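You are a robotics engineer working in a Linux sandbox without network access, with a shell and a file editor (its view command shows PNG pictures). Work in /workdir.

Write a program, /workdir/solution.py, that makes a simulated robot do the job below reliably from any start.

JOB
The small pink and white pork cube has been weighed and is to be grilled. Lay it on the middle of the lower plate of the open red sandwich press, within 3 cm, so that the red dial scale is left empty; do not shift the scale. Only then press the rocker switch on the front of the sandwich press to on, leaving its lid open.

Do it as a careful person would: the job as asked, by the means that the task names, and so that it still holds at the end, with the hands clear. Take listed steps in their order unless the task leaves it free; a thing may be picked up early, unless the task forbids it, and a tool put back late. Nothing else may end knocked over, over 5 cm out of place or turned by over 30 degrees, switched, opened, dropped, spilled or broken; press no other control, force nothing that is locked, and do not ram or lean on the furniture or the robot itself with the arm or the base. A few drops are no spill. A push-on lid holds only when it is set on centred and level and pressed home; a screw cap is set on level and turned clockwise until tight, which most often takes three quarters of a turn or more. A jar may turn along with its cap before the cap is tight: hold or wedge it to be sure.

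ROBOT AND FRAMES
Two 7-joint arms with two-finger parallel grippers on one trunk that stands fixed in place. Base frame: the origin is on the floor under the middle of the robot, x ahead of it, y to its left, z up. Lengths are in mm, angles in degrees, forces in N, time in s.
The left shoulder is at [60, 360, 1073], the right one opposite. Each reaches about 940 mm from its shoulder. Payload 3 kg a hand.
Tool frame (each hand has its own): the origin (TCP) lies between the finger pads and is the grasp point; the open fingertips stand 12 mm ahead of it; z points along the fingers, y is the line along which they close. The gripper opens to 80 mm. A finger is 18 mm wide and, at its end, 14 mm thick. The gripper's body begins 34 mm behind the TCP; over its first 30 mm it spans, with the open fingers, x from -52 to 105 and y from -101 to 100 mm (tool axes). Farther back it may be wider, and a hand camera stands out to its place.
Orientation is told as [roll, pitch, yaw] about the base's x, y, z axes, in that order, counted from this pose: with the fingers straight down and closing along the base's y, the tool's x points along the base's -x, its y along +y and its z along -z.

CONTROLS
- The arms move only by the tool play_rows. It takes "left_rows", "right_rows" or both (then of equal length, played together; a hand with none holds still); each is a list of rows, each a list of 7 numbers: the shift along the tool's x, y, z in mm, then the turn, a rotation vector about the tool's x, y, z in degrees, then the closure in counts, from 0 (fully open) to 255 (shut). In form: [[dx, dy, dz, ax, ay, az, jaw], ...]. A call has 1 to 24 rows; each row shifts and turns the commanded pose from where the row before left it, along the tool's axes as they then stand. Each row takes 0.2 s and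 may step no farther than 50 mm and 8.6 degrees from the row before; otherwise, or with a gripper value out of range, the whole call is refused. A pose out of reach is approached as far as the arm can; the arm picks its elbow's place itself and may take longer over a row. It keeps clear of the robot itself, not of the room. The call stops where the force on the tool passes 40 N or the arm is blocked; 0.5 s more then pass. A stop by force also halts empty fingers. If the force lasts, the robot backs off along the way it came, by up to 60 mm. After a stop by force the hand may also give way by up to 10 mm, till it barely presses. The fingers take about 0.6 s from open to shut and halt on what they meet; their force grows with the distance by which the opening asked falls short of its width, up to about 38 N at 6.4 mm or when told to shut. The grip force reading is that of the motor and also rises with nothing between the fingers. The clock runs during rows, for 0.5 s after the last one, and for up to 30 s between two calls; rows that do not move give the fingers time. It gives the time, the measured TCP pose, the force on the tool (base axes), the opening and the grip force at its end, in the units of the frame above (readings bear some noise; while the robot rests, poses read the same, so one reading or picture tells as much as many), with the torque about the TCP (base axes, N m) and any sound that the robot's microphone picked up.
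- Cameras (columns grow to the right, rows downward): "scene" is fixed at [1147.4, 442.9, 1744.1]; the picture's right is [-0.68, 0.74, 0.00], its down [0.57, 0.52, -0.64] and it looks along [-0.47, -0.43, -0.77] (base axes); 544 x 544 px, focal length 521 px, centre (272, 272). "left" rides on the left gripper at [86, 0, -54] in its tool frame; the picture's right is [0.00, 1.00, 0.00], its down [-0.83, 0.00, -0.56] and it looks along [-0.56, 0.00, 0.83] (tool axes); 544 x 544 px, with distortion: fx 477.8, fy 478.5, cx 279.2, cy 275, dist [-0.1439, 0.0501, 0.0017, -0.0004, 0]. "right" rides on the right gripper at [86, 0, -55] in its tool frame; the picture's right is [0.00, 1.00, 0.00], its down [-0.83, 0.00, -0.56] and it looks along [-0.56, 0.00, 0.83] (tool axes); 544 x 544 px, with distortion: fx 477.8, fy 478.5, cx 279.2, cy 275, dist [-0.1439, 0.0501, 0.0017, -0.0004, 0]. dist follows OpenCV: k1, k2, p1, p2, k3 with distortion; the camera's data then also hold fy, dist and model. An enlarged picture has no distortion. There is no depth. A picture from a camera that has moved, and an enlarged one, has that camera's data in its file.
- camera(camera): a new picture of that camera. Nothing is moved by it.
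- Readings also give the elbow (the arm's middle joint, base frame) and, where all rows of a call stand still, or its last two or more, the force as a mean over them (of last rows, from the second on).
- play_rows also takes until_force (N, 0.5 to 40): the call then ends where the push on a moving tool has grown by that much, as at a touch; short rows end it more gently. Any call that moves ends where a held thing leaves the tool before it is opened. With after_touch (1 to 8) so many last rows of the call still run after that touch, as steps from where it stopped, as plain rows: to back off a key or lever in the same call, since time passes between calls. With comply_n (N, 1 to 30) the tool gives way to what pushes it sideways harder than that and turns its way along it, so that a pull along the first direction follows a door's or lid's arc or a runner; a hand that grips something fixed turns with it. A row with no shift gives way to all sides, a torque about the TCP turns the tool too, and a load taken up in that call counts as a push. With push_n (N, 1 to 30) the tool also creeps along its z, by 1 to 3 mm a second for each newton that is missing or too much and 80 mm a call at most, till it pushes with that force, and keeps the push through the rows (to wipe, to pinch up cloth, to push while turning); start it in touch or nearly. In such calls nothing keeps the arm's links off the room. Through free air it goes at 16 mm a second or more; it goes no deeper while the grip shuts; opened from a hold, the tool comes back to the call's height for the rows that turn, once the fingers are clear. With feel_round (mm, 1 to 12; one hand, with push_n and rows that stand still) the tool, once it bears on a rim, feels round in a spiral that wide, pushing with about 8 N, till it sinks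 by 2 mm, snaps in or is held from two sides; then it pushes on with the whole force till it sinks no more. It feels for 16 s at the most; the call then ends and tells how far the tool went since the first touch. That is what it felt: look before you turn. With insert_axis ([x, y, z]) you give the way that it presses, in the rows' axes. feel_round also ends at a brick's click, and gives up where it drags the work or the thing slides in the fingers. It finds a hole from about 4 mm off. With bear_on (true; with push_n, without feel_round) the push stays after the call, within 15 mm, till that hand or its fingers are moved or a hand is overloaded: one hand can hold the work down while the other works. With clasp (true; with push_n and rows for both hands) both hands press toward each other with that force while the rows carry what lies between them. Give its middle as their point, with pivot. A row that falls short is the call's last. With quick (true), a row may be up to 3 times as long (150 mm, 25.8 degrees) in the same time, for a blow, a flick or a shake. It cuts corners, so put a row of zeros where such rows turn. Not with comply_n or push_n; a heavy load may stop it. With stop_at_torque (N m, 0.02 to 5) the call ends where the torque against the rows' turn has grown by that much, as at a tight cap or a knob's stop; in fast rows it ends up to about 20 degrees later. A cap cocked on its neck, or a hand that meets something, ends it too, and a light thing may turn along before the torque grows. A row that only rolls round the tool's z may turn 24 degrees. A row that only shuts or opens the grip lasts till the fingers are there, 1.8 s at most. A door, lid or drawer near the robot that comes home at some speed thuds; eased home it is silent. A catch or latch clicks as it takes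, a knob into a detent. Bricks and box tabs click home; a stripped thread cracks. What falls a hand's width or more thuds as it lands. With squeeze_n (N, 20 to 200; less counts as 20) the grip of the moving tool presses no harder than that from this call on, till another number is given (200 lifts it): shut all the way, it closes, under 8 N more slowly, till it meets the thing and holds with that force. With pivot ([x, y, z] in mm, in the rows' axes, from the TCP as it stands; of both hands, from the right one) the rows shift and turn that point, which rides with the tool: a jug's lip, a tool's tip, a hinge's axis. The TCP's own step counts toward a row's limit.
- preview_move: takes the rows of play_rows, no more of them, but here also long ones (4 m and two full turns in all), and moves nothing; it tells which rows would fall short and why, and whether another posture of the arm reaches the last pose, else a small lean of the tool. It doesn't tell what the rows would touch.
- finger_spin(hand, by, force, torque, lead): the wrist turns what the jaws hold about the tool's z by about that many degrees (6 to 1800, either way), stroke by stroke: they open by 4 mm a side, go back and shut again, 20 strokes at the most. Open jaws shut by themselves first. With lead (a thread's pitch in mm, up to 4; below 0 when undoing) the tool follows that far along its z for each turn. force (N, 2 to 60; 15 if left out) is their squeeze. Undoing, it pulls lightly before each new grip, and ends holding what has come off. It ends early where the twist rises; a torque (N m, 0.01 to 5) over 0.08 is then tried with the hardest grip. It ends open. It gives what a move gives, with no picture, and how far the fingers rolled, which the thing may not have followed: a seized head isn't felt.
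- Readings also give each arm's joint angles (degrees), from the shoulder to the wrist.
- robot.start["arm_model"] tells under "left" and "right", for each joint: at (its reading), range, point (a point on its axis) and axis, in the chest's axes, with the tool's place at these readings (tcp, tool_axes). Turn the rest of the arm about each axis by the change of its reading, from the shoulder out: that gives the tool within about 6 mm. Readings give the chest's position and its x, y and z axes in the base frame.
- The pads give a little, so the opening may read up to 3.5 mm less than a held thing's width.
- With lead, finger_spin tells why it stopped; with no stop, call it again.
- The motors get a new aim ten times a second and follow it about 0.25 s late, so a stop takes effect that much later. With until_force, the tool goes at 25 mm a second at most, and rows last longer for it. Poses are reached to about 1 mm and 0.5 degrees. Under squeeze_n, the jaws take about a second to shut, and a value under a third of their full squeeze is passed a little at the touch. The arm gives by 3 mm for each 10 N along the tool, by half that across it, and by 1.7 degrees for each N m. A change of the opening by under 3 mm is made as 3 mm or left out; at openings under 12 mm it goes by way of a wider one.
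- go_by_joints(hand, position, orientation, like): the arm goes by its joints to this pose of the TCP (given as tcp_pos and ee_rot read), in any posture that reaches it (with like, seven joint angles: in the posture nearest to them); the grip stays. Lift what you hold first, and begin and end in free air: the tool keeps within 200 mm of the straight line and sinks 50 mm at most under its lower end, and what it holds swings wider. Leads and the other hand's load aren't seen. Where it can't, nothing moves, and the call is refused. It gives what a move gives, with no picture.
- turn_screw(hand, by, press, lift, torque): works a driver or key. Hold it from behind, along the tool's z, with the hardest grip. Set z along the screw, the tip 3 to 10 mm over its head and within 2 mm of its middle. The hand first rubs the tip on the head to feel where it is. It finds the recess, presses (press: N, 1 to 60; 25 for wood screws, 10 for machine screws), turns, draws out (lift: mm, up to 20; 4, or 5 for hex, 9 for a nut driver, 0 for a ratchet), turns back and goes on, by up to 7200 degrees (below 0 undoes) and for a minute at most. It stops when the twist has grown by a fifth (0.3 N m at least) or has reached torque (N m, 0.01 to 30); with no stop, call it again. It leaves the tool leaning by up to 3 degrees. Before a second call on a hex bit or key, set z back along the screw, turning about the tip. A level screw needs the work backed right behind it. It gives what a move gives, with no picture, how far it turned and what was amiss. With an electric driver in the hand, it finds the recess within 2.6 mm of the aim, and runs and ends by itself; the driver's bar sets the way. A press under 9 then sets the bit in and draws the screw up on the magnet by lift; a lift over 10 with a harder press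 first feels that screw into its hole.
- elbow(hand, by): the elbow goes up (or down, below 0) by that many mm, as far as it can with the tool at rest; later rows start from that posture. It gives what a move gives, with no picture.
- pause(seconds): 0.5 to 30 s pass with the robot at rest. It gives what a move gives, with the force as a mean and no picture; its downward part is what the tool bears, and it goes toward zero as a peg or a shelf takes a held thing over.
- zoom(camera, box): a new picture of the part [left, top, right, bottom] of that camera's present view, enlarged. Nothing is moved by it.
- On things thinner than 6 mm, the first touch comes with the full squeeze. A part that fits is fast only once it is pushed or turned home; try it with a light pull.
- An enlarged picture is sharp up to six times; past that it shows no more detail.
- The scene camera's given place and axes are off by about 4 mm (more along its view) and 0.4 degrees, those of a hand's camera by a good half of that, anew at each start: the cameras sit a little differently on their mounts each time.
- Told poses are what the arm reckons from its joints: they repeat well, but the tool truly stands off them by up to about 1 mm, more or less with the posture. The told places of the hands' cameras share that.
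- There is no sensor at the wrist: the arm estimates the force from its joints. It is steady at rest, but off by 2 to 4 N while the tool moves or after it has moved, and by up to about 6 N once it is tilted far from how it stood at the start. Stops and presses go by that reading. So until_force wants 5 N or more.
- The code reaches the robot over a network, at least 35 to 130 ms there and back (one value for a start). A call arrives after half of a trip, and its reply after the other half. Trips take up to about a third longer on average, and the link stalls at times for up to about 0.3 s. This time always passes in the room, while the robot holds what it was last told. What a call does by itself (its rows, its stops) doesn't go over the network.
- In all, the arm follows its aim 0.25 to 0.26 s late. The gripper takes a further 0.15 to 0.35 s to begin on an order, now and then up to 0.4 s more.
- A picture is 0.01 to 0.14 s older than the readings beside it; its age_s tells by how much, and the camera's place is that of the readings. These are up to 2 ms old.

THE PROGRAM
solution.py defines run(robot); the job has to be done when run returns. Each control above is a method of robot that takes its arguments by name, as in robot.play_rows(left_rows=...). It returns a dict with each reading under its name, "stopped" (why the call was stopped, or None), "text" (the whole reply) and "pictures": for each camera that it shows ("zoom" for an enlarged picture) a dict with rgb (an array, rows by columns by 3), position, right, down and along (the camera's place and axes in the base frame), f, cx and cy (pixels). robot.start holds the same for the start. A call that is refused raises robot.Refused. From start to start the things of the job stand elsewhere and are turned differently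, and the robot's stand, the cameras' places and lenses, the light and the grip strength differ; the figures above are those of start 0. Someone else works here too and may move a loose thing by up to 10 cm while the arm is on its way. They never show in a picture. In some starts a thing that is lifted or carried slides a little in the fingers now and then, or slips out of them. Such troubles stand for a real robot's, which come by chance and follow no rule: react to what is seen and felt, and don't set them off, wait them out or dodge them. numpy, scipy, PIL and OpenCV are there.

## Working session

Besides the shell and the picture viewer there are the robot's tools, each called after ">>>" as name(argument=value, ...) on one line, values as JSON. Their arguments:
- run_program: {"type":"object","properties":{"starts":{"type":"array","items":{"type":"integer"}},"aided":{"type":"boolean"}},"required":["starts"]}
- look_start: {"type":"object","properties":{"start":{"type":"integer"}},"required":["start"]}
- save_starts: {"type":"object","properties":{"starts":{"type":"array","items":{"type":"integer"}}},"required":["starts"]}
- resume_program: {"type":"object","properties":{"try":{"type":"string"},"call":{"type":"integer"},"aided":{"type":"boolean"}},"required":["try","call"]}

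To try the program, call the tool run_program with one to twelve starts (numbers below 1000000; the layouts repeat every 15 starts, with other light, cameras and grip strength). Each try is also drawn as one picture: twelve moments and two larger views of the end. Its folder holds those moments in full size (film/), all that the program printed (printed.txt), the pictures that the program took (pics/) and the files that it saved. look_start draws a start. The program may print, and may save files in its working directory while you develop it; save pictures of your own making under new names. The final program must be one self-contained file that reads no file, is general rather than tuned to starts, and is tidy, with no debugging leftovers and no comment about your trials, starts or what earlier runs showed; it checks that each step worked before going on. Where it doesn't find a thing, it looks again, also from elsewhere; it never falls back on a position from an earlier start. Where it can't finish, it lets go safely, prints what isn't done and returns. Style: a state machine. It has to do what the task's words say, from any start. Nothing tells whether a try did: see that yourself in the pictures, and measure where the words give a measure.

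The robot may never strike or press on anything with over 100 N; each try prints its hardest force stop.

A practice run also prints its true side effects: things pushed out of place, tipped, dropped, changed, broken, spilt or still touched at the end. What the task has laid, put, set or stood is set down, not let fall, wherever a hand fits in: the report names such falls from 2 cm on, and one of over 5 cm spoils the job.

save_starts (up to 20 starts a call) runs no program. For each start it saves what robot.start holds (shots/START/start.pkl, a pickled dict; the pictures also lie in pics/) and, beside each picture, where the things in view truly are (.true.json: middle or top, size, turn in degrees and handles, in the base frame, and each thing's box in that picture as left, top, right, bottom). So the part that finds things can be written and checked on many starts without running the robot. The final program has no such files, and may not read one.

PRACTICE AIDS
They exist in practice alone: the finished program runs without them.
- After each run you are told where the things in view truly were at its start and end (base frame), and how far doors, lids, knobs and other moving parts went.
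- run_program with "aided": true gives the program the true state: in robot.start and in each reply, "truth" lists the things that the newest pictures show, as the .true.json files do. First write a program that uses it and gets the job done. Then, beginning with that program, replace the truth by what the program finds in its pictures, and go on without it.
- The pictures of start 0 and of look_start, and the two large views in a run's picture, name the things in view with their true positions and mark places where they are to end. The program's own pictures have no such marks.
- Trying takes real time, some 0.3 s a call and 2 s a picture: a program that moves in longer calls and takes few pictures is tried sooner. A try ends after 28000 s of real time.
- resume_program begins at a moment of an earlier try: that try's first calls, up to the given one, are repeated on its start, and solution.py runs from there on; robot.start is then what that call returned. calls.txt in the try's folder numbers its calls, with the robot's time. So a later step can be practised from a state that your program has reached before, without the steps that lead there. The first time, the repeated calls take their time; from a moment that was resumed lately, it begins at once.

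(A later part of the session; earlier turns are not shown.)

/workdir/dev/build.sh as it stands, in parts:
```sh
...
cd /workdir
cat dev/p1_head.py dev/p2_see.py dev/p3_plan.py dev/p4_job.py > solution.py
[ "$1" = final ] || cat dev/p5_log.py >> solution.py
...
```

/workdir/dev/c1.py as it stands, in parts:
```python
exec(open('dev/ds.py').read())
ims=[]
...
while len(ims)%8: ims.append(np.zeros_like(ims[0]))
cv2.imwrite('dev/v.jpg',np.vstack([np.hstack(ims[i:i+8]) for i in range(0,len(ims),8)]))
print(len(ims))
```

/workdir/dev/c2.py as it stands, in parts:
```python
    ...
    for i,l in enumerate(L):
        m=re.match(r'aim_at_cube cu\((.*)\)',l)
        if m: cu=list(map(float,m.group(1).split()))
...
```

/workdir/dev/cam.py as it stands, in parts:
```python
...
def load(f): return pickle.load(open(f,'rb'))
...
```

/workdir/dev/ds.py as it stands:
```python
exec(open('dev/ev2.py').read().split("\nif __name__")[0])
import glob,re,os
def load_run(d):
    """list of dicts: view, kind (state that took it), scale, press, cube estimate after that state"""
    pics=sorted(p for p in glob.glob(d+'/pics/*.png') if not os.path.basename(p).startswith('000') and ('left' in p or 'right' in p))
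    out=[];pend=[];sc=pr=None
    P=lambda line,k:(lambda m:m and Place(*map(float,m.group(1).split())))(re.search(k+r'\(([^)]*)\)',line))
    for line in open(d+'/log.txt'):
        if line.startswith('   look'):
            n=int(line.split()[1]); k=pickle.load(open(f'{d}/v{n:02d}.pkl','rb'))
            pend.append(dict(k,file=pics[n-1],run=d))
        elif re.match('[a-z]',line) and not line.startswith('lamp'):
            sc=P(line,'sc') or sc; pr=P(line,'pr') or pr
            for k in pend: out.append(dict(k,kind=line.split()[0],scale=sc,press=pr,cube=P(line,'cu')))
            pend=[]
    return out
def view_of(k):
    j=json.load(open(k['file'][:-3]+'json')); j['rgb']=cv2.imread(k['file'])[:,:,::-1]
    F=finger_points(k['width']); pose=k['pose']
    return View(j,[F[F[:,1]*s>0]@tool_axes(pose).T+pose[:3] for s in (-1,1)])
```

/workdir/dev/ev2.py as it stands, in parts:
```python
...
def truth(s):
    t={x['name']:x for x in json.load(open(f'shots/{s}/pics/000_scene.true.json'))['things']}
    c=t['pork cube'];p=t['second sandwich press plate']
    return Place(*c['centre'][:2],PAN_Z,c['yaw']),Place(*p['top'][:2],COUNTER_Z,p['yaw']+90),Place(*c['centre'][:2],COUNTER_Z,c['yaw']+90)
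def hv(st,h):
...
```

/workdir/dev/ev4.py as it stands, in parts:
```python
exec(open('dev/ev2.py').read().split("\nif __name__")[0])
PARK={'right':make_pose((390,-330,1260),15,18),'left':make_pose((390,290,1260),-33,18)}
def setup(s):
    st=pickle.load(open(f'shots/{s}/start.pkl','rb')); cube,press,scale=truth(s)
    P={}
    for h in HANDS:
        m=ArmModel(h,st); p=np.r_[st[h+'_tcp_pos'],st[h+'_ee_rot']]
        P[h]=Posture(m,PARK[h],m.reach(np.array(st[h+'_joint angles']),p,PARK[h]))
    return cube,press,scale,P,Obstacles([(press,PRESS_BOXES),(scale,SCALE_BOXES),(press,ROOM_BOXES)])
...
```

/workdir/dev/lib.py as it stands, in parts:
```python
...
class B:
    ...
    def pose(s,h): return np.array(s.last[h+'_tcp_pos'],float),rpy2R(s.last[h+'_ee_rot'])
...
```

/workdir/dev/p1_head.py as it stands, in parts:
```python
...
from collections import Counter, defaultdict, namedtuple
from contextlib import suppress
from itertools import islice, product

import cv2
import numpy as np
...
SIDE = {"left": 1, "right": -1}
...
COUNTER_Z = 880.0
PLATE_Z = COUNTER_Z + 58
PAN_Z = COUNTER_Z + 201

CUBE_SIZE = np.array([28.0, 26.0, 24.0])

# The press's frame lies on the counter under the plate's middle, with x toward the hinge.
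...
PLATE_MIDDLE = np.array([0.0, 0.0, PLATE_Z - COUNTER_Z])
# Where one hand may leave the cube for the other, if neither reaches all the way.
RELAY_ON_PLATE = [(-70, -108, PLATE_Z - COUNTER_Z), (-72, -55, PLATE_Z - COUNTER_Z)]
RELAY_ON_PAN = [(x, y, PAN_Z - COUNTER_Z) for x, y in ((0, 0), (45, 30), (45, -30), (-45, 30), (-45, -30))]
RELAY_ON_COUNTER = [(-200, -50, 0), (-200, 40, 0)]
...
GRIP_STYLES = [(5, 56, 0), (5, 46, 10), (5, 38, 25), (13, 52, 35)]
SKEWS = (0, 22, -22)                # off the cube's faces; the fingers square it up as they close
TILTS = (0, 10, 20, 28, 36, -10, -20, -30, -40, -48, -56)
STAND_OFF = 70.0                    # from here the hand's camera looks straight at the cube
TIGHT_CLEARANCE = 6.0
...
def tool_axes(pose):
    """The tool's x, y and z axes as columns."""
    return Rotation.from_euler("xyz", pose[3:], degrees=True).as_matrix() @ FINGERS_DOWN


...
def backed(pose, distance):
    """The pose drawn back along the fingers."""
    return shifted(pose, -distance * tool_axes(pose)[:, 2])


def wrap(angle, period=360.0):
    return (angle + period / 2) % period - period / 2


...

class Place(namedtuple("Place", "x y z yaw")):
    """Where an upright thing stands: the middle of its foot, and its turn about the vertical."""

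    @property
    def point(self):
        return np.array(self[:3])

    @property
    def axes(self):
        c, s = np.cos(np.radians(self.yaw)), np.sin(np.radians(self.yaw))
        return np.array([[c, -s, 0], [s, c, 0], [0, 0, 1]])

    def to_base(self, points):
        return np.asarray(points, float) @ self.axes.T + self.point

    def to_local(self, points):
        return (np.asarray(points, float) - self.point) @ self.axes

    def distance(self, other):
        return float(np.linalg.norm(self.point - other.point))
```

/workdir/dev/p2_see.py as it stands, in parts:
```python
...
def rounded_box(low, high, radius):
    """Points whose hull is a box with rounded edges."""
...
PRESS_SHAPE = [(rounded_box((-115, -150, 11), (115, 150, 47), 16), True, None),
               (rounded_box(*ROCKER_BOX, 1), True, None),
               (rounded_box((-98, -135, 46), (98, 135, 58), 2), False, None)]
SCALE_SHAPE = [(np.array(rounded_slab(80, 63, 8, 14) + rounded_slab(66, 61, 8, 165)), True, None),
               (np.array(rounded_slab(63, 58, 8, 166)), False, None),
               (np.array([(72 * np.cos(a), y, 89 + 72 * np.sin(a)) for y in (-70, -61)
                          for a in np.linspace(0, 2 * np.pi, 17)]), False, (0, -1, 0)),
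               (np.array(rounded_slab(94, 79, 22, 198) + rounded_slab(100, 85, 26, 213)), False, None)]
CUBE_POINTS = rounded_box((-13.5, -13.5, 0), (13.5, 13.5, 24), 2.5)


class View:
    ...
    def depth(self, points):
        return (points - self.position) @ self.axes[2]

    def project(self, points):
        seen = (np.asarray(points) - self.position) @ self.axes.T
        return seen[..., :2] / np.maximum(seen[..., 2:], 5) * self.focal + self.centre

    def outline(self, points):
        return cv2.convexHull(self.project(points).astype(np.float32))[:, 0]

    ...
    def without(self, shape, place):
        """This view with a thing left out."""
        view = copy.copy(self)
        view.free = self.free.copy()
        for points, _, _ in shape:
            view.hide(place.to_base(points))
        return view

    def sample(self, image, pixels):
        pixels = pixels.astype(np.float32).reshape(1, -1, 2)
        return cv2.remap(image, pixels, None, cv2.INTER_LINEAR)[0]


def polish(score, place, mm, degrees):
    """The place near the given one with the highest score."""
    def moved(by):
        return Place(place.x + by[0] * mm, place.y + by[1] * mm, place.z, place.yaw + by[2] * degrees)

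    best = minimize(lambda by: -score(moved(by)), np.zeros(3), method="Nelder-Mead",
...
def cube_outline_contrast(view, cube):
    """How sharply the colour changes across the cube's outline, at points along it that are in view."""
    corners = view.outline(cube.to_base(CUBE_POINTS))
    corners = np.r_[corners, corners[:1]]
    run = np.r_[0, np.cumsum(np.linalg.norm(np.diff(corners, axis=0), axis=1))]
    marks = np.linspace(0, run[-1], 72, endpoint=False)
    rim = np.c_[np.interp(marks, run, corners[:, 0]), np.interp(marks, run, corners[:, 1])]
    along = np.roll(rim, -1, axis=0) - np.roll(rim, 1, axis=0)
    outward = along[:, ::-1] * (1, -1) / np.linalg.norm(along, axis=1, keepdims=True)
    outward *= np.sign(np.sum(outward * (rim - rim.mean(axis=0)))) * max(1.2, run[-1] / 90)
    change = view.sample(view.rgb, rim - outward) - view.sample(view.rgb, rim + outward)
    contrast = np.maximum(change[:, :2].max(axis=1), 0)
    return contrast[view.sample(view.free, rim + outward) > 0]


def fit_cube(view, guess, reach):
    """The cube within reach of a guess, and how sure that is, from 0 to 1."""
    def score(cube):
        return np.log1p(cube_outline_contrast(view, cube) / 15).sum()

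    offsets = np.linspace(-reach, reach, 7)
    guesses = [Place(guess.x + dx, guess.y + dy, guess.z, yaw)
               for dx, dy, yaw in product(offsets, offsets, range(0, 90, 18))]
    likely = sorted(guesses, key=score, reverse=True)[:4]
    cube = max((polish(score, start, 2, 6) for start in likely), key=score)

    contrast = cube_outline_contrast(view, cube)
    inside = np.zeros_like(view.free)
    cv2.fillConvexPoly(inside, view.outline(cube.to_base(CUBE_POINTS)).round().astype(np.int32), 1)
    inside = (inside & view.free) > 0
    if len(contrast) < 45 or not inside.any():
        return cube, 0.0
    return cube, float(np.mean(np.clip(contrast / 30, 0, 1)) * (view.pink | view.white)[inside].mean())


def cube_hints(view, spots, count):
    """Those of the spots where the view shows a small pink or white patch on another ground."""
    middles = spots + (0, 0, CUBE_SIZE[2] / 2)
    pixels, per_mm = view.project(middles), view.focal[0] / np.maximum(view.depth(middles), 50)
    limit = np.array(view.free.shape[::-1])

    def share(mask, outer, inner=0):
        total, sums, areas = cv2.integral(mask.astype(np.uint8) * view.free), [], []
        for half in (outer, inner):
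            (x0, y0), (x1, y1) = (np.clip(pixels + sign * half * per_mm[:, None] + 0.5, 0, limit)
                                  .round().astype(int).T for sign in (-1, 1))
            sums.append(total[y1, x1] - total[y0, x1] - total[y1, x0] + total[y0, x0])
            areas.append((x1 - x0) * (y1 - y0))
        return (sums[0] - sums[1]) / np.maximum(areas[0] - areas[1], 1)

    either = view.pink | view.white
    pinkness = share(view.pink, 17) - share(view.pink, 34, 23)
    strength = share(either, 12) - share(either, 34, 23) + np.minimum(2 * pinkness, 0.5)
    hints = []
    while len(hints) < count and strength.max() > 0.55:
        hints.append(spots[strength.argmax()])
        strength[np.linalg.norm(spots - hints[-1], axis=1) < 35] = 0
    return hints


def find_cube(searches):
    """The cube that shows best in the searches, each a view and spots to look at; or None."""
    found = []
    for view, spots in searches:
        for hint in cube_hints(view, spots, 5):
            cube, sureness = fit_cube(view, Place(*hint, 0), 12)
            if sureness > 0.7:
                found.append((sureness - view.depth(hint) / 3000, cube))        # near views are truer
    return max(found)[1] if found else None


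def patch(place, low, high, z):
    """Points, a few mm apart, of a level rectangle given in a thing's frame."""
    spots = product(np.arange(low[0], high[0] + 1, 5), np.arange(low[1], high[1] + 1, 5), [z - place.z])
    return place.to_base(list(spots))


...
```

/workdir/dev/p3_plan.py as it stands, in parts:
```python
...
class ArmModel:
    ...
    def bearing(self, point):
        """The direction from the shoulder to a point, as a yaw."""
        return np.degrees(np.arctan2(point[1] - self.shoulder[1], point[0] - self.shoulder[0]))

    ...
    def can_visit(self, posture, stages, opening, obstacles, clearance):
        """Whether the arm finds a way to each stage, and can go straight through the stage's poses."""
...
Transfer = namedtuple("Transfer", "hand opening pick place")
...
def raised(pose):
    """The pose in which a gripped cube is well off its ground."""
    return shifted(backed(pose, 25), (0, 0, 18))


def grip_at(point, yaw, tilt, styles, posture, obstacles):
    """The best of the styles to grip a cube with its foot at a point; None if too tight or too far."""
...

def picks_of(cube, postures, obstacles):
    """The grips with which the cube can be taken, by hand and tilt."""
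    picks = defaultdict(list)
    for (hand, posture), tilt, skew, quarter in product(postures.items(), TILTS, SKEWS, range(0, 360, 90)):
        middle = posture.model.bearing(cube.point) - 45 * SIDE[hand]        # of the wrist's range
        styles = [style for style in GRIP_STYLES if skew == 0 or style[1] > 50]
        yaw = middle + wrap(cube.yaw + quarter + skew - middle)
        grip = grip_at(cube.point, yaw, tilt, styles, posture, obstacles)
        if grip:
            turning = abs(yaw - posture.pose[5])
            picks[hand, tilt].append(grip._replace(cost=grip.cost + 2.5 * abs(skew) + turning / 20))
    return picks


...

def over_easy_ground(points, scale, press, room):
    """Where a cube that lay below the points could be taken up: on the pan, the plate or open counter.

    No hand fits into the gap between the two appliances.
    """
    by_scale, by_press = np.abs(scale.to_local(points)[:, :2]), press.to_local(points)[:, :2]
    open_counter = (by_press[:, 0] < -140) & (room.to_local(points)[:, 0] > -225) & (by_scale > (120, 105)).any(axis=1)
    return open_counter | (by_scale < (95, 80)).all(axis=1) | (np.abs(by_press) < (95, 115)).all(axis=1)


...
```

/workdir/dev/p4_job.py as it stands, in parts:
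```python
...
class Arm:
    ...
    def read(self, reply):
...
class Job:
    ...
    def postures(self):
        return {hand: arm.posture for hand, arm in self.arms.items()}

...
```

```bash
cd /workdir; mkdir -p dev/v2 && cp dev/p?_*.py dev/v2/ && python3 - <<'EOF'
import re
p='dev/p1_head.py'; s=open(p).read()
s=s.replace('''from contextlib import suppress
from itertools''','''from contextlib import suppress
from dataclasses import dataclass, replace
from functools import lru_cache
from itertools''')
s=s.replace('''CUBE_SIZE = np.array([28.0, 26.0, 24.0])
''','''CUBE_HALF = 12.0                    # half its height; it is a little wider than that
''')
s=s.replace('''class Place(namedtuple("Place", "x y z yaw")):
    """Where an upright thing stands: the middle of its foot, and its turn about the vertical."""

    @property
    def point(self):
        return np.array(self[:3])
''','''@dataclass(frozen=True)
class Place:
    """Where a thing stands: the middle of its foot, and its turn about the vertical."""

    x: float
    y: float
    z: float
    yaw: float

    @property
    def point(self):
        return np.array([self.x, self.y, self.z], float)
''')
s=s.rstrip('\n')+'''


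@dataclass(frozen=True)
class Cube(Place):
    """The cube's place.  If it has tipped, its white cap leans toward its own x, by 90 or 180 degrees."""

    lean: float = 0.0

    @property
    def middle(self):
        return self.point + (0, 0, CUBE_HALF)

    @property
    def body_axes(self):
        """As columns; the last one points to the cap."""
        return self.axes @ Rotation.from_euler("y", self.lean, degrees=True).as_matrix()

    @property
    def cap(self):
        return self.body_axes[:, 2]
'''
open(p,'w').write(s)

p='dev/p2_see.py'; s=open(p).read()
s=s.replace('''CUBE_POINTS = rounded_box((-13.5, -13.5, 0), (13.5, 13.5, 24), 2.5)
''','''CUBE_POINTS = rounded_box((-13.5, -13.5, 0), (13.5, 13.5, 2 * CUBE_HALF), 2.5)
# Its pink body and its white cap, about its middle.
CUBE_BODY = rounded_box((-13, -13, -12), (13, 13, 7), 2.5)
CUBE_CAP = rounded_box((-13.5, -13.5, 5.5), (13.5, 13.5, 12), 2)
''')
s=s.replace('''        return Place(place.x + by[0] * mm, place.y + by[1] * mm, place.z, place.yaw + by[2] * degrees)
''','''        return Place(place.x + by[0] * mm, place.y + by[1] * mm, place.z, place.yaw + by[2] * degrees)
''')
a=s.index('def fit_cube('); b=s.index('def cube_hints(')
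s=s[:a]+'''def cube_colour_match(view, cube):
    """The share of the cube's picture that is white where its cap should be, and pink elsewhere."""
    parts = [(CUBE_BODY, 1), (CUBE_CAP, 2)]
    if (view.position - cube.middle) @ cube.cap < CUBE_CAP[:, 2].min():
        parts.reverse()
    canvas = np.zeros_like(view.free)
    for points, mark in parts:
        corners = view.outline(points @ cube.body_axes.T + cube.middle) * 16
        cv2.fillConvexPoly(canvas, corners.astype(np.int32), mark, shift=4)
    inside = (cv2.erode(canvas, None) > 0) & (view.free > 0)
    red, green, blue = view.rgb[inside].T + 1
    white = (green > 0.75 * red) & (np.abs(blue - green) < 0.3 * green) & (red > 100)
    pink = (green > 0.3 * red) & (green <= 0.75 * red) & (np.abs(blue - green) < 0.2 * red) & (red > 45)
    return np.where(canvas[inside] == 2, white, pink).sum() / max(inside.sum(), 1)


def fit_cube(view, guess, reach):
    """The cube within reach of a guess, and how sure that is, from 0 to 1."""
    def score(place):
        return np.log1p(cube_outline_contrast(view, place) / 15).sum()

    offsets = np.linspace(-reach, reach, 7)
    guesses = [Place(guess.x + dx, guess.y + dy, guess.z, yaw)
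               for dx, dy, yaw in product(offsets, offsets, range(0, 90, 18))]
    likely = sorted(guesses, key=score, reverse=True)[:4]
    place = max((polish(score, start, 2, 6) for start in likely), key=score)

    ways_to_lie = [(0, 0), (0, 90), (90, 90), (180, 90), (270, 90), (0, 180)]
    cube = max((Cube(*place.point, place.yaw + turn, lean) for turn, lean in ways_to_lie),
               key=lambda cube: cube_colour_match(view, cube))
    contrast = cube_outline_contrast(view, cube)
    if len(contrast) < 45:
        return cube, 0.0
    return cube, np.mean(np.clip(contrast / 30, 0, 1)) * cube_colour_match(view, cube)


'''+s[b:]
s=s.replace("middles = spots + (0, 0, CUBE_SIZE[2] / 2)","middles = spots + (0, 0, CUBE_HALF)")
s=s.replace("return max(found)[1] if found else None","return max(found, key=lambda find: find[0])[1] if found else None")
open(p,'w').write(s)
EOF
cat > dev/c3.py <<'EOF'
exec(open('dev/ds.py').read())
import sys
rows=[]
for d in sorted(sum((glob.glob('runs/'+a) for a in sys.argv[1:]),[])):
    for k in load_run(d):
        if not k['cube'] or k['kind'] not in('survey','aim_at_cube'): continue
        v=view_of(k); sc,pr,cu=k['scale'],k['press'],k['cube']
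        if k['kind']=='survey':
            ps=v.without(SCALE_SHAPE,sc)
            S=[(v,patch(sc,(-90,-75),(90,75),PAN_Z)),(ps,patch(pr,(-105,-140),(120,140),PLATE_Z)),(ps.without(PRESS_SHAPE,pr),patch(pr,(-300,-640),(230,500),COUNTER_Z))]
        else: S=[(v,patch(Place(*cu.point,0),(-60,-60),(60,60),cu.z))]
        best=None
        for view,spots in S:
            for h in cube_hints(view,spots,5):
                c,s=fit_cube(view,Place(*h,0),12)
                # the same thing, seen along the same ray
                same=np.linalg.norm(view.project(c.middle)-view.project(cu.point+(0,0,12)))<14*view.focal[0]/view.depth(cu.point)
                rows.append((d[-3:],os.path.basename(k['file'])[:-4],k['kind'][:3],'T' if same and c.z==cu.z else 'ray' if same else 'F',round(float(s),2),round(float(cube_colour_match(view,c)),2),c.lean,[int(x) for x in c.point]))
pickle.dump(rows,open('dev/c3.pkl','wb'))
for kind in('aim','sur'):
    best={}
    for r in rows:
        if r[2]==kind and r[3]=='T': best[r[:2]]=max(best.get(r[:2],r),r,key=lambda r:r[4])
    T=sorted(best.values(),key=lambda r:r[4])
    print(kind,'true',len(T),np.percentile([r[4] for r in T],[0,10,50,100])); [print('  ',r) for r in T[:7]]
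    print(' tipped:'); [print('  ',r) for r in T if r[6]]
    for lab in('F','ray'):
        F=sorted((r for r in rows if r[2]==kind and r[3]==lab),key=lambda r:-r[4]); print(kind,lab,len(F)); [print('  ',r) for r in F[:6]]
EOF
time python3 dev/c3.py '009_*' '010_*'
```

```text
aim true 40 [0.81  0.82  0.965 1.   ]
   ('118', '018_left', 'aim', 'T', 0.81, 0.92, 0, [721, -92, 1081])
   ('121', '016_left', 'aim', 'T', 0.81, 0.93, 0, [647, -205, 1081])
   ('112', '009_right', 'aim', 'T', 0.82, 0.96, 0, [824, -158, 1081])
   ('118', '008_left', 'aim', 'T', 0.82, 0.92, 0, [721, -92, 1081])
   ('118', '036_left', 'aim', 'T', 0.82, 0.92, 0, [721, -92, 1081])
   ('118', '027_left', 'aim', 'T', 0.84, 0.93, 0, [721, -92, 1081])
   ('121', '008_left', 'aim', 'T', 0.84, 0.94, 0, [665, -186, 1081])
 tipped:
   ('122', '031_left', 'aim', 'T', 0.98, 0.98, 90, [616, 62, 880])
aim F 12
   ('108', '021_right', 'aim', 'F', 0.62, 0.75, 0, [714, -316, 1081])
   ('106', '008_left', 'aim', 'F', 0.27, 0.6, 0, [631, -181, 1081])
   ('105', '038_left', 'aim', 'F', 0.26, 0.66, 180, [787, 20, 938])
   ('113', '034_left', 'aim', 'F', 0.19, 0.73, 90, [873, -12, 938])
   ('108', '047_left', 'aim', 'F', 0.17, 0.38, 90, [764, 51, 938])
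   ('114', '008_left', 'aim', 'F', 0.17, 0.73, 90, [612, -148, 1081])
aim ray 0
sur true 140 [0.   0.91 0.98 1.  ]
   ('121', '075_right', 'sur', 'T', 0.0, 0.84, 0, [879, 137, 938])
   ('121', '095_right', 'sur', 'T', 0.0, 0.92, 0, [881, 141, 938])
   ('122', '027_right', 'sur', 'T', 0.0, 1.0, 90, [615, 65, 880])
   ('122', '026_left', 'sur', 'T', 0.71, 0.71, 90, [619, 60, 880])
   ('122', '050_left', 'sur', 'T', 0.8, 0.8, 90, [851, 193, 938])
   ('122', '067_left', 'sur', 'T', 0.8, 0.8, 90, [850, 193, 938])
   ('121', '003_left', 'sur', 'T', 0.82, 0.94, 0, [689, -153, 1081])
 tipped:
   ('122', '027_right', 'sur', 'T', 0.0, 1.0, 90, [615, 65, 880])
   ('122', '026_left', 'sur', 'T', 0.71, 0.71, 90, [619, 60, 880])
   ('122', '050_left', 'sur', 'T', 0.8, 0.8, 90, [851, 193, 938])
   ('122', '067_left', 'sur', 'T', 0.8, 0.8, 90, [850, 193, 938])
   ('122', '068_right', 'sur', 'T', 0.84, 0.84, 90, [842, 194, 938])
   ('122', '051_right', 'sur', 'T', 0.85, 0.85, 90, [843, 195, 938])
sur F 917
   ('105', '004_right', 'sur', 'F', 0.97, 0.97, 0, [847, -226, 1081])
   ('105', '004_right', 'sur', 'F', 0.97, 0.97, 0, [847, -226, 1081])
   ('124', '003_left', 'sur', 'F', 0.92, 0.96, 0, [821, -107, 1081])
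   ('124', '003_left', 'sur', 'F', 0.92, 0.95, 0, [821, -107, 1081])
   ('113', '003_left', 'sur', 'F', 0.68, 0.89, 90, [853, -116, 1081])
   ('108', '042_left', 'sur', 'F', 0.66, 0.96, 90, [822, -79, 1081])
sur ray 1
   ('105', '033_left', 'sur', 'ray', 0.0, 0.93, 0, [932, -29, 880])
real	2m31.703s
user	2m31.061s
sys	0m1.095s
```

```bash
cd /workdir; cat > dev/c4.py <<'EOF'
exec(open('dev/ds.py').read())
rows=pickle.load(open('dev/c3.pkl','rb'))
sel=sorted((r for r in rows if r[3]=='F'),key=lambda r:-r[4])[:16]+[r for r in rows if r[3]=='T' and r[6]][:8]
ims=[]
for r in sel:
    d=glob.glob('runs/0[01]*_start'+r[0])[0]
    k=[k for k in load_run(d) if os.path.basename(k['file'])[:-4]==r[1]][0]; v=view_of(k)
    c,s=fit_cube(v,Place(*r[7],0),3)
    u=cv2.cvtColor(np.clip(v.rgb,0,255).astype(np.uint8),cv2.COLOR_RGB2BGR)
    p=v.project(c.middle); h=35*v.focal[0]/v.depth(c.middle); z=90/h
    M=np.array([[z,0,90-z*p[0]],[0,z,90-z*p[1]]]); cr=cv2.warpAffine(u,M,(180,180),flags=cv2.INTER_CUBIC)
    for pts,col in((CUBE_BODY,(0,255,0)),(CUBE_CAP,(255,200,0))):
        o=v.outline(pts@c.body_axes.T+c.middle)@M[:,:2].T+M[:,2]; cv2.polylines(cr,[o.round().astype(np.int32)],True,col,1)
    cv2.putText(cr,f'{r[0]} {r[1][:5]} {r[3]} {r[4]}',(2,12),0,.45,(0,255,255),1); ims.append(cr)
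while len(ims)%8: ims.append(np.zeros_like(ims[0]))
cv2.imwrite('dev/v.jpg',np.vstack([np.hstack(ims[i:i+8]) for i in range(0,len(ims),8)]))
EOF
python3 dev/c4.py
```

```text
(no output)
```

View /workdir/dev/v.jpg

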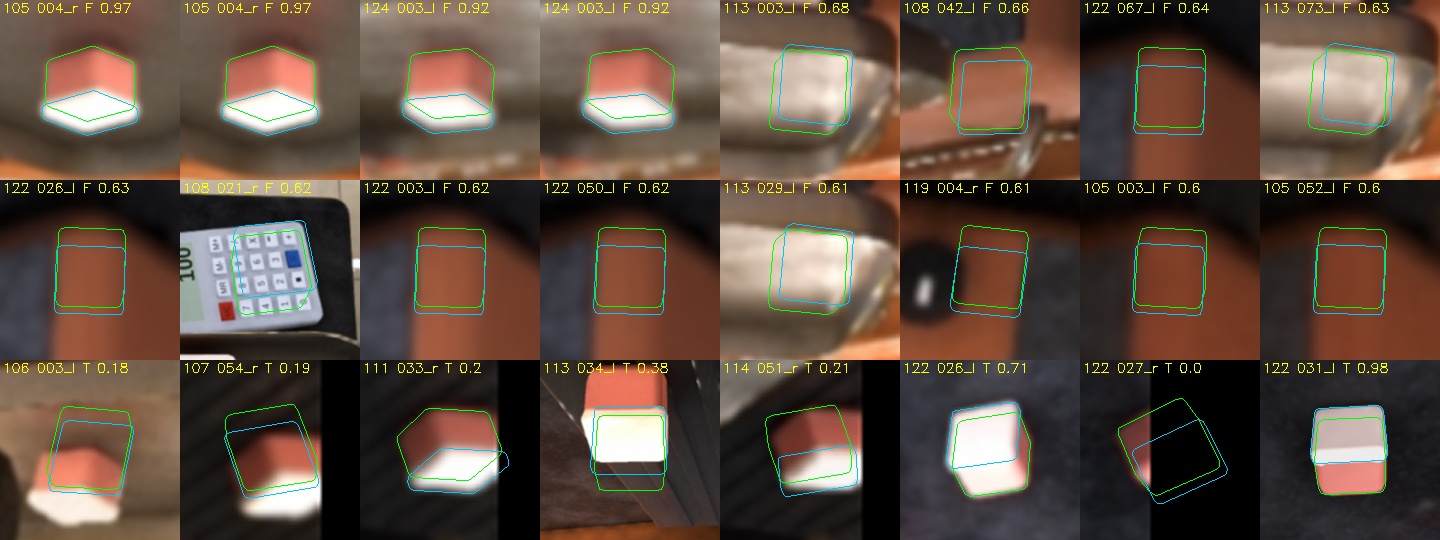

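```bash
cd /workdir; python3 - <<'EOF'
p='dev/p2_see.py'; s=open(p).read()
s=s.replace('''    change = view.sample(view.rgb, rim - outward) - view.sample(view.rgb, rim + outward)
    contrast = np.maximum(change[:, :2].max(axis=1), 0)
    return''','''    inner, outer = view.sample(view.rgb, rim - outward), view.sample(view.rgb, rim + outward)
    contrast = np.maximum((inner - outer)[:, :2].max(axis=1), 0) / np.clip(inner[:, 0] / 5, 15, 35)
    return''')
s=s.replace("np.log1p(cube_outline_contrast(view, place) / 15).sum()","np.log1p(2 * cube_outline_contrast(view, place)).sum()")
s=s.replace("np.mean(np.clip(contrast / 30, 0, 1))","np.minimum(contrast, 1).mean()")
s=s.replace("(green <= 0.75 * red)","(green < 0.85 * red)")
open(p,'w').write(s)
EOF
time python3 dev/c3.py '009_*' '010_*'
```

```text
aim true 40 [0.88 0.89 0.97 1.  ]
   ('118', '018_left', 'aim', 'T', 0.88, 0.93, 0, [721, -92, 1081])
   ('121', '016_left', 'aim', 'T', 0.88, 0.95, 0, [647, -205, 1081])
   ('118', '008_left', 'aim', 'T', 0.89, 0.94, 0, [721, -93, 1081])
   ('118', '027_left', 'aim', 'T', 0.89, 0.94, 0, [721, -93, 1081])
   ('121', '008_left', 'aim', 'T', 0.89, 0.95, 0, [665, -186, 1081])
   ('118', '036_left', 'aim', 'T', 0.9, 0.93, 0, [721, -93, 1081])
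   ('121', '012_left', 'aim', 'T', 0.9, 0.95, 0, [648, -204, 1081])
 tipped:
   ('122', '031_left', 'aim', 'T', 0.99, 0.99, 90, [616, 62, 880])
aim F 13
   ('108', '021_right', 'aim', 'F', 0.59, 0.79, 0, [712, -305, 1081])
   ('105', '038_left', 'aim', 'F', 0.43, 0.78, 180, [787, 19, 938])
   ('113', '034_left', 'aim', 'F', 0.39, 0.9, 90, [873, -12, 938])
   ('123', '031_left', 'aim', 'F', 0.39, 0.94, 90, [791, -22, 880])
   ('105', '038_left', 'aim', 'F', 0.37, 0.59, 90, [765, -15, 938])
   ('106', '008_left', 'aim', 'F', 0.34, 0.68, 90, [635, -186, 1081])
aim ray 0
sur true 140 [0.   0.95 0.99 1.  ]
   ('121', '075_right', 'sur', 'T', 0.0, 0.95, 0, [882, 144, 938])
   ('121', '095_right', 'sur', 'T', 0.0, 0.98, 90, [881, 143, 938])
   ('122', '027_right', 'sur', 'T', 0.0, 1.0, 90, [616, 64, 880])
   ('122', '026_left', 'sur', 'T', 0.73, 0.73, 90, [619, 60, 880])
   ('122', '068_right', 'sur', 'T', 0.74, 0.74, 90, [842, 193, 938])
   ('122', '050_left', 'sur', 'T', 0.81, 0.81, 90, [851, 193, 938])
   ('122', '067_left', 'sur', 'T', 0.81, 0.81, 90, [851, 193, 938])
 tipped:
   ('121', '095_right', 'sur', 'T', 0.0, 0.98, 90, [881, 143, 938])
   ('122', '027_right', 'sur', 'T', 0.0, 1.0, 90, [616, 64, 880])
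   ('122', '026_left', 'sur', 'T', 0.73, 0.73, 90, [619, 60, 880])
   ('122', '068_right', 'sur', 'T', 0.74, 0.74, 90, [842, 193, 938])
   ('122', '050_left', 'sur', 'T', 0.81, 0.81, 90, [851, 193, 938])
   ('122', '067_left', 'sur', 'T', 0.81, 0.81, 90, [851, 193, 938])
   ('122', '051_right', 'sur', 'T', 0.99, 0.99, 90, [842, 194, 938])
sur F 921
   ('105', '004_right', 'sur', 'F', 1.0, 1.0, 0, [846, -226, 1081])
   ('105', '004_right', 'sur', 'F', 0.99, 0.99, 0, [846, -226, 1081])
   ('124', '003_left', 'sur', 'F', 0.96, 1.0, 0, [821, -108, 1081])
   ('124', '003_left', 'sur', 'F', 0.96, 1.0, 0, [821, -107, 1081])
   ('113', '003_left', 'sur', 'F', 0.72, 0.94, 90, [853, -116, 1081])
   ('119', '004_right', 'sur', 'F', 0.72, 0.92, 90, [985, -326, 880])
sur ray 1
   ('105', '033_left', 'sur', 'ray', 0.0, 0.96, 0, [931, -31, 880])
real	2m20.302s
user	2m20.094s
sys	0m0.941s
```

```bash
cd /workdir; cat > dev/c5.py <<'EOF'
exec(open('dev/ds.py').read())
np.set_printoptions(linewidth=220,suppress=True,precision=0)
for name,g in (('026_left',(619,60,880)),('068_right',(842,193,938))):
    k=[k for k in load_run('runs/010_start122') if os.path.basename(k['file'])[:-4]==name][0]; v=view_of(k)
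    c,s=fit_cube(v,Place(*g,0),12); print(c,s)
    for t,l in [(0, 0), (0, 90), (90, 90), (180, 90), (270, 90), (0, 180)]: print(t,l,round(cube_colour_match(v,Cube(*c.point,c.yaw+t,l)),2),end='; ')
    print()
    p=v.project(c.middle).round().astype(int); h=int(18*v.focal[0]/v.depth(c.middle))
    for y in range(p[1]-h,p[1]+h+1,3): print(' '.join('%3d,%3d,%3d'%tuple(v.rgb[y,x]) for x in range(p[0]-h,p[0]+h+1,5)))
EOF
python3 dev/c5.py
```

```text
Cube(x=np.float64(619.8953115707844), y=np.float64(60.66197457351105), z=np.float64(880.0), yaw=np.float64(160.52364080994636), lean=90) 0.7335473515248796
0 0 0.65; 0 90 0.73; 90 90 0.27; 180 90 0.19; 270 90 0.31; 0 180 0.22; 
 55, 54, 63  52, 49, 54  65, 60, 64 118,108,111 190,176,179  45, 41, 46  45, 44, 50
 51, 51, 58 181,167,167 241,225,225 251,234,234 247,229,230  56, 46, 51  37, 36, 40
 50, 49, 54 252,237,237 254,240,240 254,243,243 254,241,241 103, 68, 70  33, 31, 36
 53, 51, 56 254,246,247 254,246,246 254,247,247 254,242,242 151, 90, 87  30, 27, 31
 69, 66, 72 254,251,250 254,250,249 254,252,252 253,246,246 163, 90, 86  36, 29, 33
 87, 83, 88 254,253,253 254,253,253 254,254,254 254,252,252 166, 89, 85  41, 35, 39
120,116,120 254,254,254 254,254,254 254,254,254 254,252,250 181, 98, 92  45, 40, 46
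 82, 77, 83 254,252,251 254,252,248 254,253,248 254,247,240 218,136,129  42, 37, 43
 61, 55, 63 208,189,186 254,245,238 254,247,240 254,245,237 245,188,181  41, 37, 43
 58, 53, 60 104, 85, 87 254,244,237 254,244,237 250,236,229 185,146,144  53, 49, 57
 61, 57, 65  60, 50, 56 190,170,169 147,119,119  85, 63, 68  58, 47, 53  52, 50, 57
Cube(x=np.float64(842.9353298611111), y=np.float64(193.34563078703704), z=np.float64(938.0), yaw=np.float64(126.92230902777777), lean=90) 0.7475315008044902
0 0 0.5; 0 90 0.75; 90 90 0.55; 180 90 0.29; 270 90 0.59; 0 180 0.57; 
 18, 17, 18  29, 18, 17 167,154,155 121,114,115  41, 38, 41
 33, 16, 16  93, 50, 47 159,139,140 197,186,186 176,164,166
 85, 48, 46 115, 58, 54 149,120,119 207,194,195 205,193,194
 69, 36, 36 123, 62, 57 131, 88, 86 211,198,200 215,200,203
 45, 26, 27 127, 63, 59 129, 72, 70 209,196,198 215,202,204
 31, 23, 24 141, 72, 68 195,118,112 246,223,224 239,233,234
 23, 19, 23 191,124,119 240,161,155 234,164,159 217,187,184
 25, 25, 30  49, 27, 28 156,106,105 183,128,124  63, 45, 44
```

```bash
cd /workdir; python3 - <<'EOF'
p='dev/p2_see.py'; s=open(p).read()
s=s.replace('''    return np.where(canvas[inside] == 2, white, pink).sum() / max(inside.sum(), 1)
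''','''    glare = red > 250
    return np.where(canvas[inside] == 2, white, np.maximum(pink, 0.8 * glare)).sum() / max(inside.sum(), 1)
''')
a=s.index('    place = max((polish(score, start, 2, 6) for start in likely), key=score)'); b=s.index('def cube_hints(')
s=s[:a]+'''    place = max((polish(score, start, 2, 6) for start in likely), key=score)

    ways_to_lie = [(0, 0), (0, 90), (90, 90), (180, 90), (270, 90), (0, 180)]
    cube = max((Cube(*place.point, place.yaw + turn, lean) for turn, lean in ways_to_lie),
               key=lambda cube: cube_colour_match(view, cube) + (0.05 if cube.lean == 0 else 0))
    contrast = cube_outline_contrast(view, cube)
    if len(contrast) < 45:
        return cube, 0.0
    return cube, np.minimum(contrast, 1).mean() * cube_colour_match(view, cube)


'''+s[b:]
s=s.replace("if sureness > 0.7:","if sureness > 0.74:")
open(p,'w').write(s)

p='dev/p1_head.py'; s=open(p).read()
s=s.replace('''# Where one hand may leave''','''WORK_SPOT = np.array([-45.0, 30.0, PLATE_Z - COUNTER_Z])        # with room to roll a tipped cube upright
# Where one hand may leave''')
s=s.replace('''SKEWS = (0, 22, -22)                # off the cube's faces; the fingers square it up as they close
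''','''SKEWS = ((0,), (22, -22))           # off the cube's faces; a skewed grip holds it by two edges only
''')
s=s.replace('''STAND_OFF =''','''LEAST_ROLL = 64                     # rolled this far, the cube settles on its next face
STAND_OFF =''')
open(p,'w').write(s)

p='dev/p3_plan.py'; s=open(p).read()
a=s.index('def picks_of('); b=s.index('def over_easy_ground(')
s=s[:a]+'''def picks_of(cube, skews, postures, obstacles):
    """The grips with which the cube can be taken, by hand and tilt."""
    picks = defaultdict(list)
    for (hand, posture), tilt, skew, quarter in product(postures.items(), TILTS, skews, range(0, 360, 90)):
        middle = posture.model.bearing(cube.point) - 45 * SIDE[hand]        # of the wrist's range
        styles = [style for style in GRIP_STYLES if skew == 0 or style[1] > 50]
        yaw = middle + wrap(cube.yaw + quarter + skew - middle)
        grip = grip_at(cube.point, yaw, tilt, styles, posture, obstacles)
        if grip:
            picks[hand, tilt].append(grip._replace(cost=grip.cost + abs(yaw - posture.pose[5]) / 20))
    return picks


def can_transfer(transfer, posture, obstacles, clearance):
    _, opening, pick, place = transfer
    stages = ([backed(pick, STAND_OFF), pick, raised(pick)], [raised(place), place, backed(place, STAND_OFF)])
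    return posture.model.can_visit(posture, stages, opening, obstacles, clearance)


def awkwardness(cap):
    """0 for a cube whose cap comes to lie up; else the less, the more readily it can be rolled there."""
    return {1: 0.0, 0: 2 + cap[0], -1: 4.0}[round(cap[2])]


def transfers(cube, picks, point, postures, obstacles):
    """Ways for one hand to take the cube and lay it at a point, the best first.

    The hand keeps its tilt from pick to place, so that the cube stays level.  A tipped cube is
    rolled by a change of tilt, or else turned so that it can be rolled next time.
    """
    @lru_cache(maxsize=None)
    def places(hand, tilt):
        yaws = postures[hand].model.bearing(point) - SIDE[hand] * np.arange(-60, 220, 20)
        grips = (grip_at(point, yaw, tilt, GRIP_STYLES[:1], postures[hand], obstacles) for yaw in yaws)
        return list(filter(None, grips))

    options = []
    for ((hand, tilt), grips), last_tilt in product(picks.items(), TILTS):
        roll = abs(last_tilt - tilt)
        if roll == 0 or (cube.lean and roll >= LEAST_ROLL):
            for pick, place in product(grips, places(hand, last_tilt)):
                turn = tool_axes(place.pose) @ tool_axes(pick.pose).T
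                depth = CUBE_HALF * np.abs(turn[2] @ cube.axes).sum()       # of its lowest corner
                tcp = point + (0, 0, depth) + turn @ (pick.pose[:3] - cube.middle)
                laid = np.r_[tcp[:2], max(tcp[2], place.pose[2]), place.pose[3:]]
                cost = (pick.cost + place.cost + abs(place.pose[5] - pick.pose[5]) / 10
                        + 150 * awkwardness(turn @ cube.cap) + 2 * abs(wrap(roll, 90)))
                options.append((cost, Transfer(hand, pick.opening, pick.pose, laid)))
    options.sort(key=lambda option: option[0])
    return (transfer for _, transfer in options[:30]
            if can_transfer(transfer, postures[transfer.hand], obstacles, TIGHT_CLEARANCE - 1))


def plan_transfer(cube, scale, press, postures, obstacles):
    """A transfer to the plate, or else to a spot from which one can follow; or None."""
    goal = press.to_base(WORK_SPOT if cube.lean else PLATE_MIDDLE)
    relays = (*press.to_base(RELAY_ON_PLATE), *scale.to_base(RELAY_ON_PAN), *press.to_base(RELAY_ON_COUNTER))

    def to_goal(cube, picks):
        return next(transfers(cube, picks, goal, postures, obstacles), None)

    for skews in SKEWS:
        picks = picks_of(cube, skews, postures, obstacles)
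        direct = to_goal(cube, picks)
        if direct:
            return direct
        for spot in relays:
            for transfer in islice(transfers(cube, picks, spot, postures, obstacles), 2):
                left_there = Cube(*spot, cube.yaw + transfer.place[5] - transfer.pick[5])
                if to_goal(left_there, picks_of(left_there, SKEWS[0], postures, obstacles)):
                    return transfer
    return None


'''+s[b:]
open(p,'w').write(s)
EOF
cat dev/ev6.py; cat dev/ev7.py
```

```text
exec(open('dev/ev4.py').read().split("\nif __name__")[0])
np.set_printoptions(suppress=True,precision=0,linewidth=200)
rng=np.random.default_rng(int(sys.argv[1]))
def short(T,press,cube): return T and f"{T.hand[0]}{T.opening} h{T.pick[2]-cube.z:.0f} t{-T.pick[4]:.0f} y{T.pick[5]:.0f}>{T.place[5]:.0f} {press.to_local(T.place[:3])[:2]}"
for s in range(15):
    cube,press,scale,P,obs=setup(s); out=[]
    for k in range(4):
        off=np.zeros(2) if k==0 else np.clip(rng.normal(size=2)*70,(-76,-61),(76,61))
        c=Place(*scale.to_base([*off,201]),cube.yaw)
        t0=time.time(); T=plan_transfer(c,scale,press,P,obs)
        out.append(f"{off} {time.time()-t0:.0f}s {short(T,press,c)}")
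    print(s,' | '.join(out),flush=True)
exec(open('dev/ev4.py').read().split("\nif __name__")[0])
rng=np.random.default_rng(0)
for s in map(int,sys.argv[1:]):
    cube,press,scale,P,obs=setup(s); print('layout',s,'rows: x from far to near; cols: y left to right')
    ys=np.arange(press.y-100,scale.y-60,-20)
    for x in np.arange(max(press.x,scale.x)+20,min(press.x-160,scale.x-100),-25):
        row=''
        for y in ys:
            c=Place(x,y,COUNTER_Z,rng.uniform(0,90))
            l=press.to_local(c.point); k=scale.to_local(c.point)
            if abs(l[0])<128 and abs(l[1])<163: row+='P'
            elif abs(k[0])<93 and abs(k[1])<80: row+='S'
            else:
                pk=picks_of(c,P,obs); row+='.' if pk else 'X'
        print(int(x),row,flush=True)
```

```bash
cd /workdir; python3 - <<'EOF'
p='dev/ev2.py'; s=open(p).read()
s=s.replace("return Place(*c['centre'][:2],PAN_Z,c['yaw'])","return Cube(*c['centre'][:2],PAN_Z,c['yaw'])")
open(p,'w').write(s)
EOF
cat > dev/ev9.py <<'EOF'
exec(open('dev/ev4.py').read().split("\nif __name__")[0])
np.set_printoptions(suppress=True,precision=0,linewidth=200)
rng=np.random.default_rng(int(sys.argv[1]))
def after(c,T):
    R=tool_axes(T.place)@tool_axes(T.pick).T; cap=R@c.cap; mid=T.place[:3]+R@(c.middle-T.pick[:3])
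    z=min((COUNTER_Z,PLATE_Z,PAN_Z),key=lambda z:abs(z+15-mid[2]))
    k=round(cap[2]); yaw=np.degrees(np.arctan2(cap[1],cap[0])) if k==0 else c.yaw+T.place[5]-T.pick[5]
    return Cube(mid[0],mid[1],z,yaw,{1:0,0:90,-1:180}[k])
for s in range(int(sys.argv[2]),15,2):
    cube,press,scale,P,obs=setup(s)
    for where in ('counter','plate'):
        p=press.to_base([rng.uniform(-230,-150),rng.uniform(-250,0),0]) if where=='counter' else press.to_base([rng.uniform(-85,60),rng.uniform(-120,60),58])
        c=Cube(*p,rng.uniform(0,360),rng.choice([90,90,90,180])); out=f'{s} {where} {press.to_local(p)[:2]} y{c.yaw:.0f} l{c.lean}: '; t0=time.time()
        for n in range(6):
            T=plan_transfer(c,scale,press,P,obs)
            if T is None: out+='NONE'; break
            c=after(c,T); out+=f'{T.hand[0]} t{-T.pick[4]:.0f}>{-T.place[4]:.0f} y{T.pick[5]:.0f}>{T.place[5]:.0f} (l{c.lean}) | '
            if c.lean==0 and np.linalg.norm(press.to_local(c.point)[:2])<18: break
        print(out,f'{time.time()-t0:.0f}s',flush=True)
EOF
(python3 dev/ev9.py 1 0 > /tmp/a.txt &  python3 dev/ev9.py 2 1 > /tmp/b.txt; wait); cat /tmp/a.txt /tmp/b.txt
```

```text
0 counter [-189.  -12.] y52 l180: l t28>-40 y-38>-114 (l90) | l t20>20 y-24>46 (l90) | l t28>-48 y-44>-134 (l0) | l t28>28 y-44>-15 (l0) |  10s
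0 plate [-40. -44.] y298 l180: l t28>-40 y-62>-114 (l90) | l t20>20 y-24>46 (l90) | l t28>-48 y-44>-134 (l0) | l t28>28 y-44>-15 (l0) |  12s
2 counter [-197. -113.] y10 l180: l t-56>10 y-170>-131 (l90) | l t-48>36 y-131>-31 (l0) | l t10>10 y-31>-32 (l0) |  37s
2 plate [ -7. -61.] y284 l180: l t-56>10 y-166>-131 (l90) | l t-48>36 y-131>-31 (l0) | l t10>10 y-31>-32 (l0) |  39s
4 counter [-206. -137.] y48 l90: l t-30>36 y48>30 (l0) | l t28>28 y-60>-32 (l0) |  4s
4 plate [-55. -73.] y270 l90: l t20>20 y0>-70 (l90) | l t36>-48 y20>-130 (l0) | l t28>28 y-40>-32 (l0) |  5s
6 counter [-208. -129.] y353 l90: l t-0>-0 y-7>-171 (l90) | l t36>-48 y9>-151 (l0) | l t10>10 y-61>-32 (l0) |  6s
6 plate [ 20. -23.] y100 l180: l t36>-30 y10>-91 (l90) | l t-0>-0 y-91>-11 (l90) | l t36>-48 y-11>-151 (l0) | l t10>10 y-61>-32 (l0) |  87s
8 counter [-217.   -8.] y186 l90: l t-48>36 y-174>-34 (l0) | l t28>28 y-34>-15 (l0) |  2s
8 plate [ 5. 20.] y221 l90: l t-48>36 y-139>-34 (l0) | l t28>28 y-34>-15 (l0) |  1s
10 counter [-157. -240.] y190 l180: NONE 0s
10 plate [-76.  -5.] y307 l90: l t-0>-0 y-53>-175 (l90) | l t36>-40 y5>-135 (l0) | l t10>10 y-45>-36 (l0) |  5s
12 counter [-183. -185.] y302 l90: l t-56>28 y-170>45 (l90) | l t28>-40 y-42>-115 (l0) | l t10>10 y-25>-16 (l0) |  4s
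12 plate [-11.  16.] y53 l90: l t10>10 y-37>45 (l90) | l t28>-40 y-45>-115 (l0) | l t10>10 y-25>-16 (l0) |  4s
14 counter [-164.  -79.] y283 l180: l t-56>10 y-167>-115 (l90) | l t28>-48 y65>-155 (l0) | l t10>10 y-65>-36 (l0) |  33s
14 plate [ 31. -86.] y29 l90: l t36>36 y-61>25 (l90) | l t20>-48 y-65>-155 (l0) | l t10>10 y-65>-36 (l0) |  12s
1 counter [-209. -175.] y293 l90: NONE 0s
1 plate [ 2. 11.] y68 l90: l t28>28 y-22>46 (l90) | l t28>-48 y-44>-134 (l0) | l t28>28 y-44>-15 (l0) |  3s
3 counter [-226. -181.] y237 l90: l t10>10 y-33>-74 (l90) | l t36>-48 y16>-134 (l0) | l t28>28 y-44>-15 (l0) |  9s
3 plate [-63. -42.] y241 l90: l t10>10 y-29>-74 (l90) | l t36>-48 y16>-134 (l0) | l t28>28 y-44>-15 (l0) |  8s
5 counter [-196.  -92.] y348 l180: l t28>-40 y-12>-118 (l90) | l t-0>-0 y-118>2 (l90) | l t36>-48 y2>-118 (l0) | l t20>20 y-28>-19 (l0) |  27s
5 plate [-28. -86.] y125 l90: l t28>-48 y-55>-118 (l0) | l t20>20 y-28>-19 (l0) |  3s
7 counter [-189.  -27.] y279 l180: l t-56>10 y-171>-115 (l90) | l t-48>36 y-115>-15 (l0) | l t10>10 y-15>-16 (l0) |  30s
7 plate [ 49. -35.] y250 l90: l t28>28 y-20>-55 (l90) | l t-48>36 y-145>-15 (l0) | l t10>10 y-15>-16 (l0) |  2s
9 counter [-221. -224.] y73 l90: l t-48>36 y73>29 (l0) | l t10>10 y-61>-32 (l0) |  1s
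9 plate [14. 33.] y232 l180: l t-56>10 y-128>-131 (l90) | l t-48>36 y-131>-31 (l0) | l t10>10 y-31>-32 (l0) |  39s
11 counter [-197. -121.] y214 l90: l t-30>36 y-146>-15 (l0) | l t10>10 y-15>-16 (l0) |  4s
11 plate [-21.  41.] y221 l180: l t-56>10 y-139>-115 (l90) | l t-48>36 y-115>-15 (l0) | l t10>10 y-15>-16 (l0) |  27s
13 counter [-164. -125.] y249 l90: l t-48>28 y-201>50 (l90) | l t28>-40 y-40>-130 (l0) | l t28>28 y-40>-32 (l0) |  3s
13 plate [ -9. -81.] y36 l90: l t28>28 y-54>50 (l90) | l t28>-40 y-40>-130 (l0) | l t28>28 y-40>-32 (l0) |  4s
```

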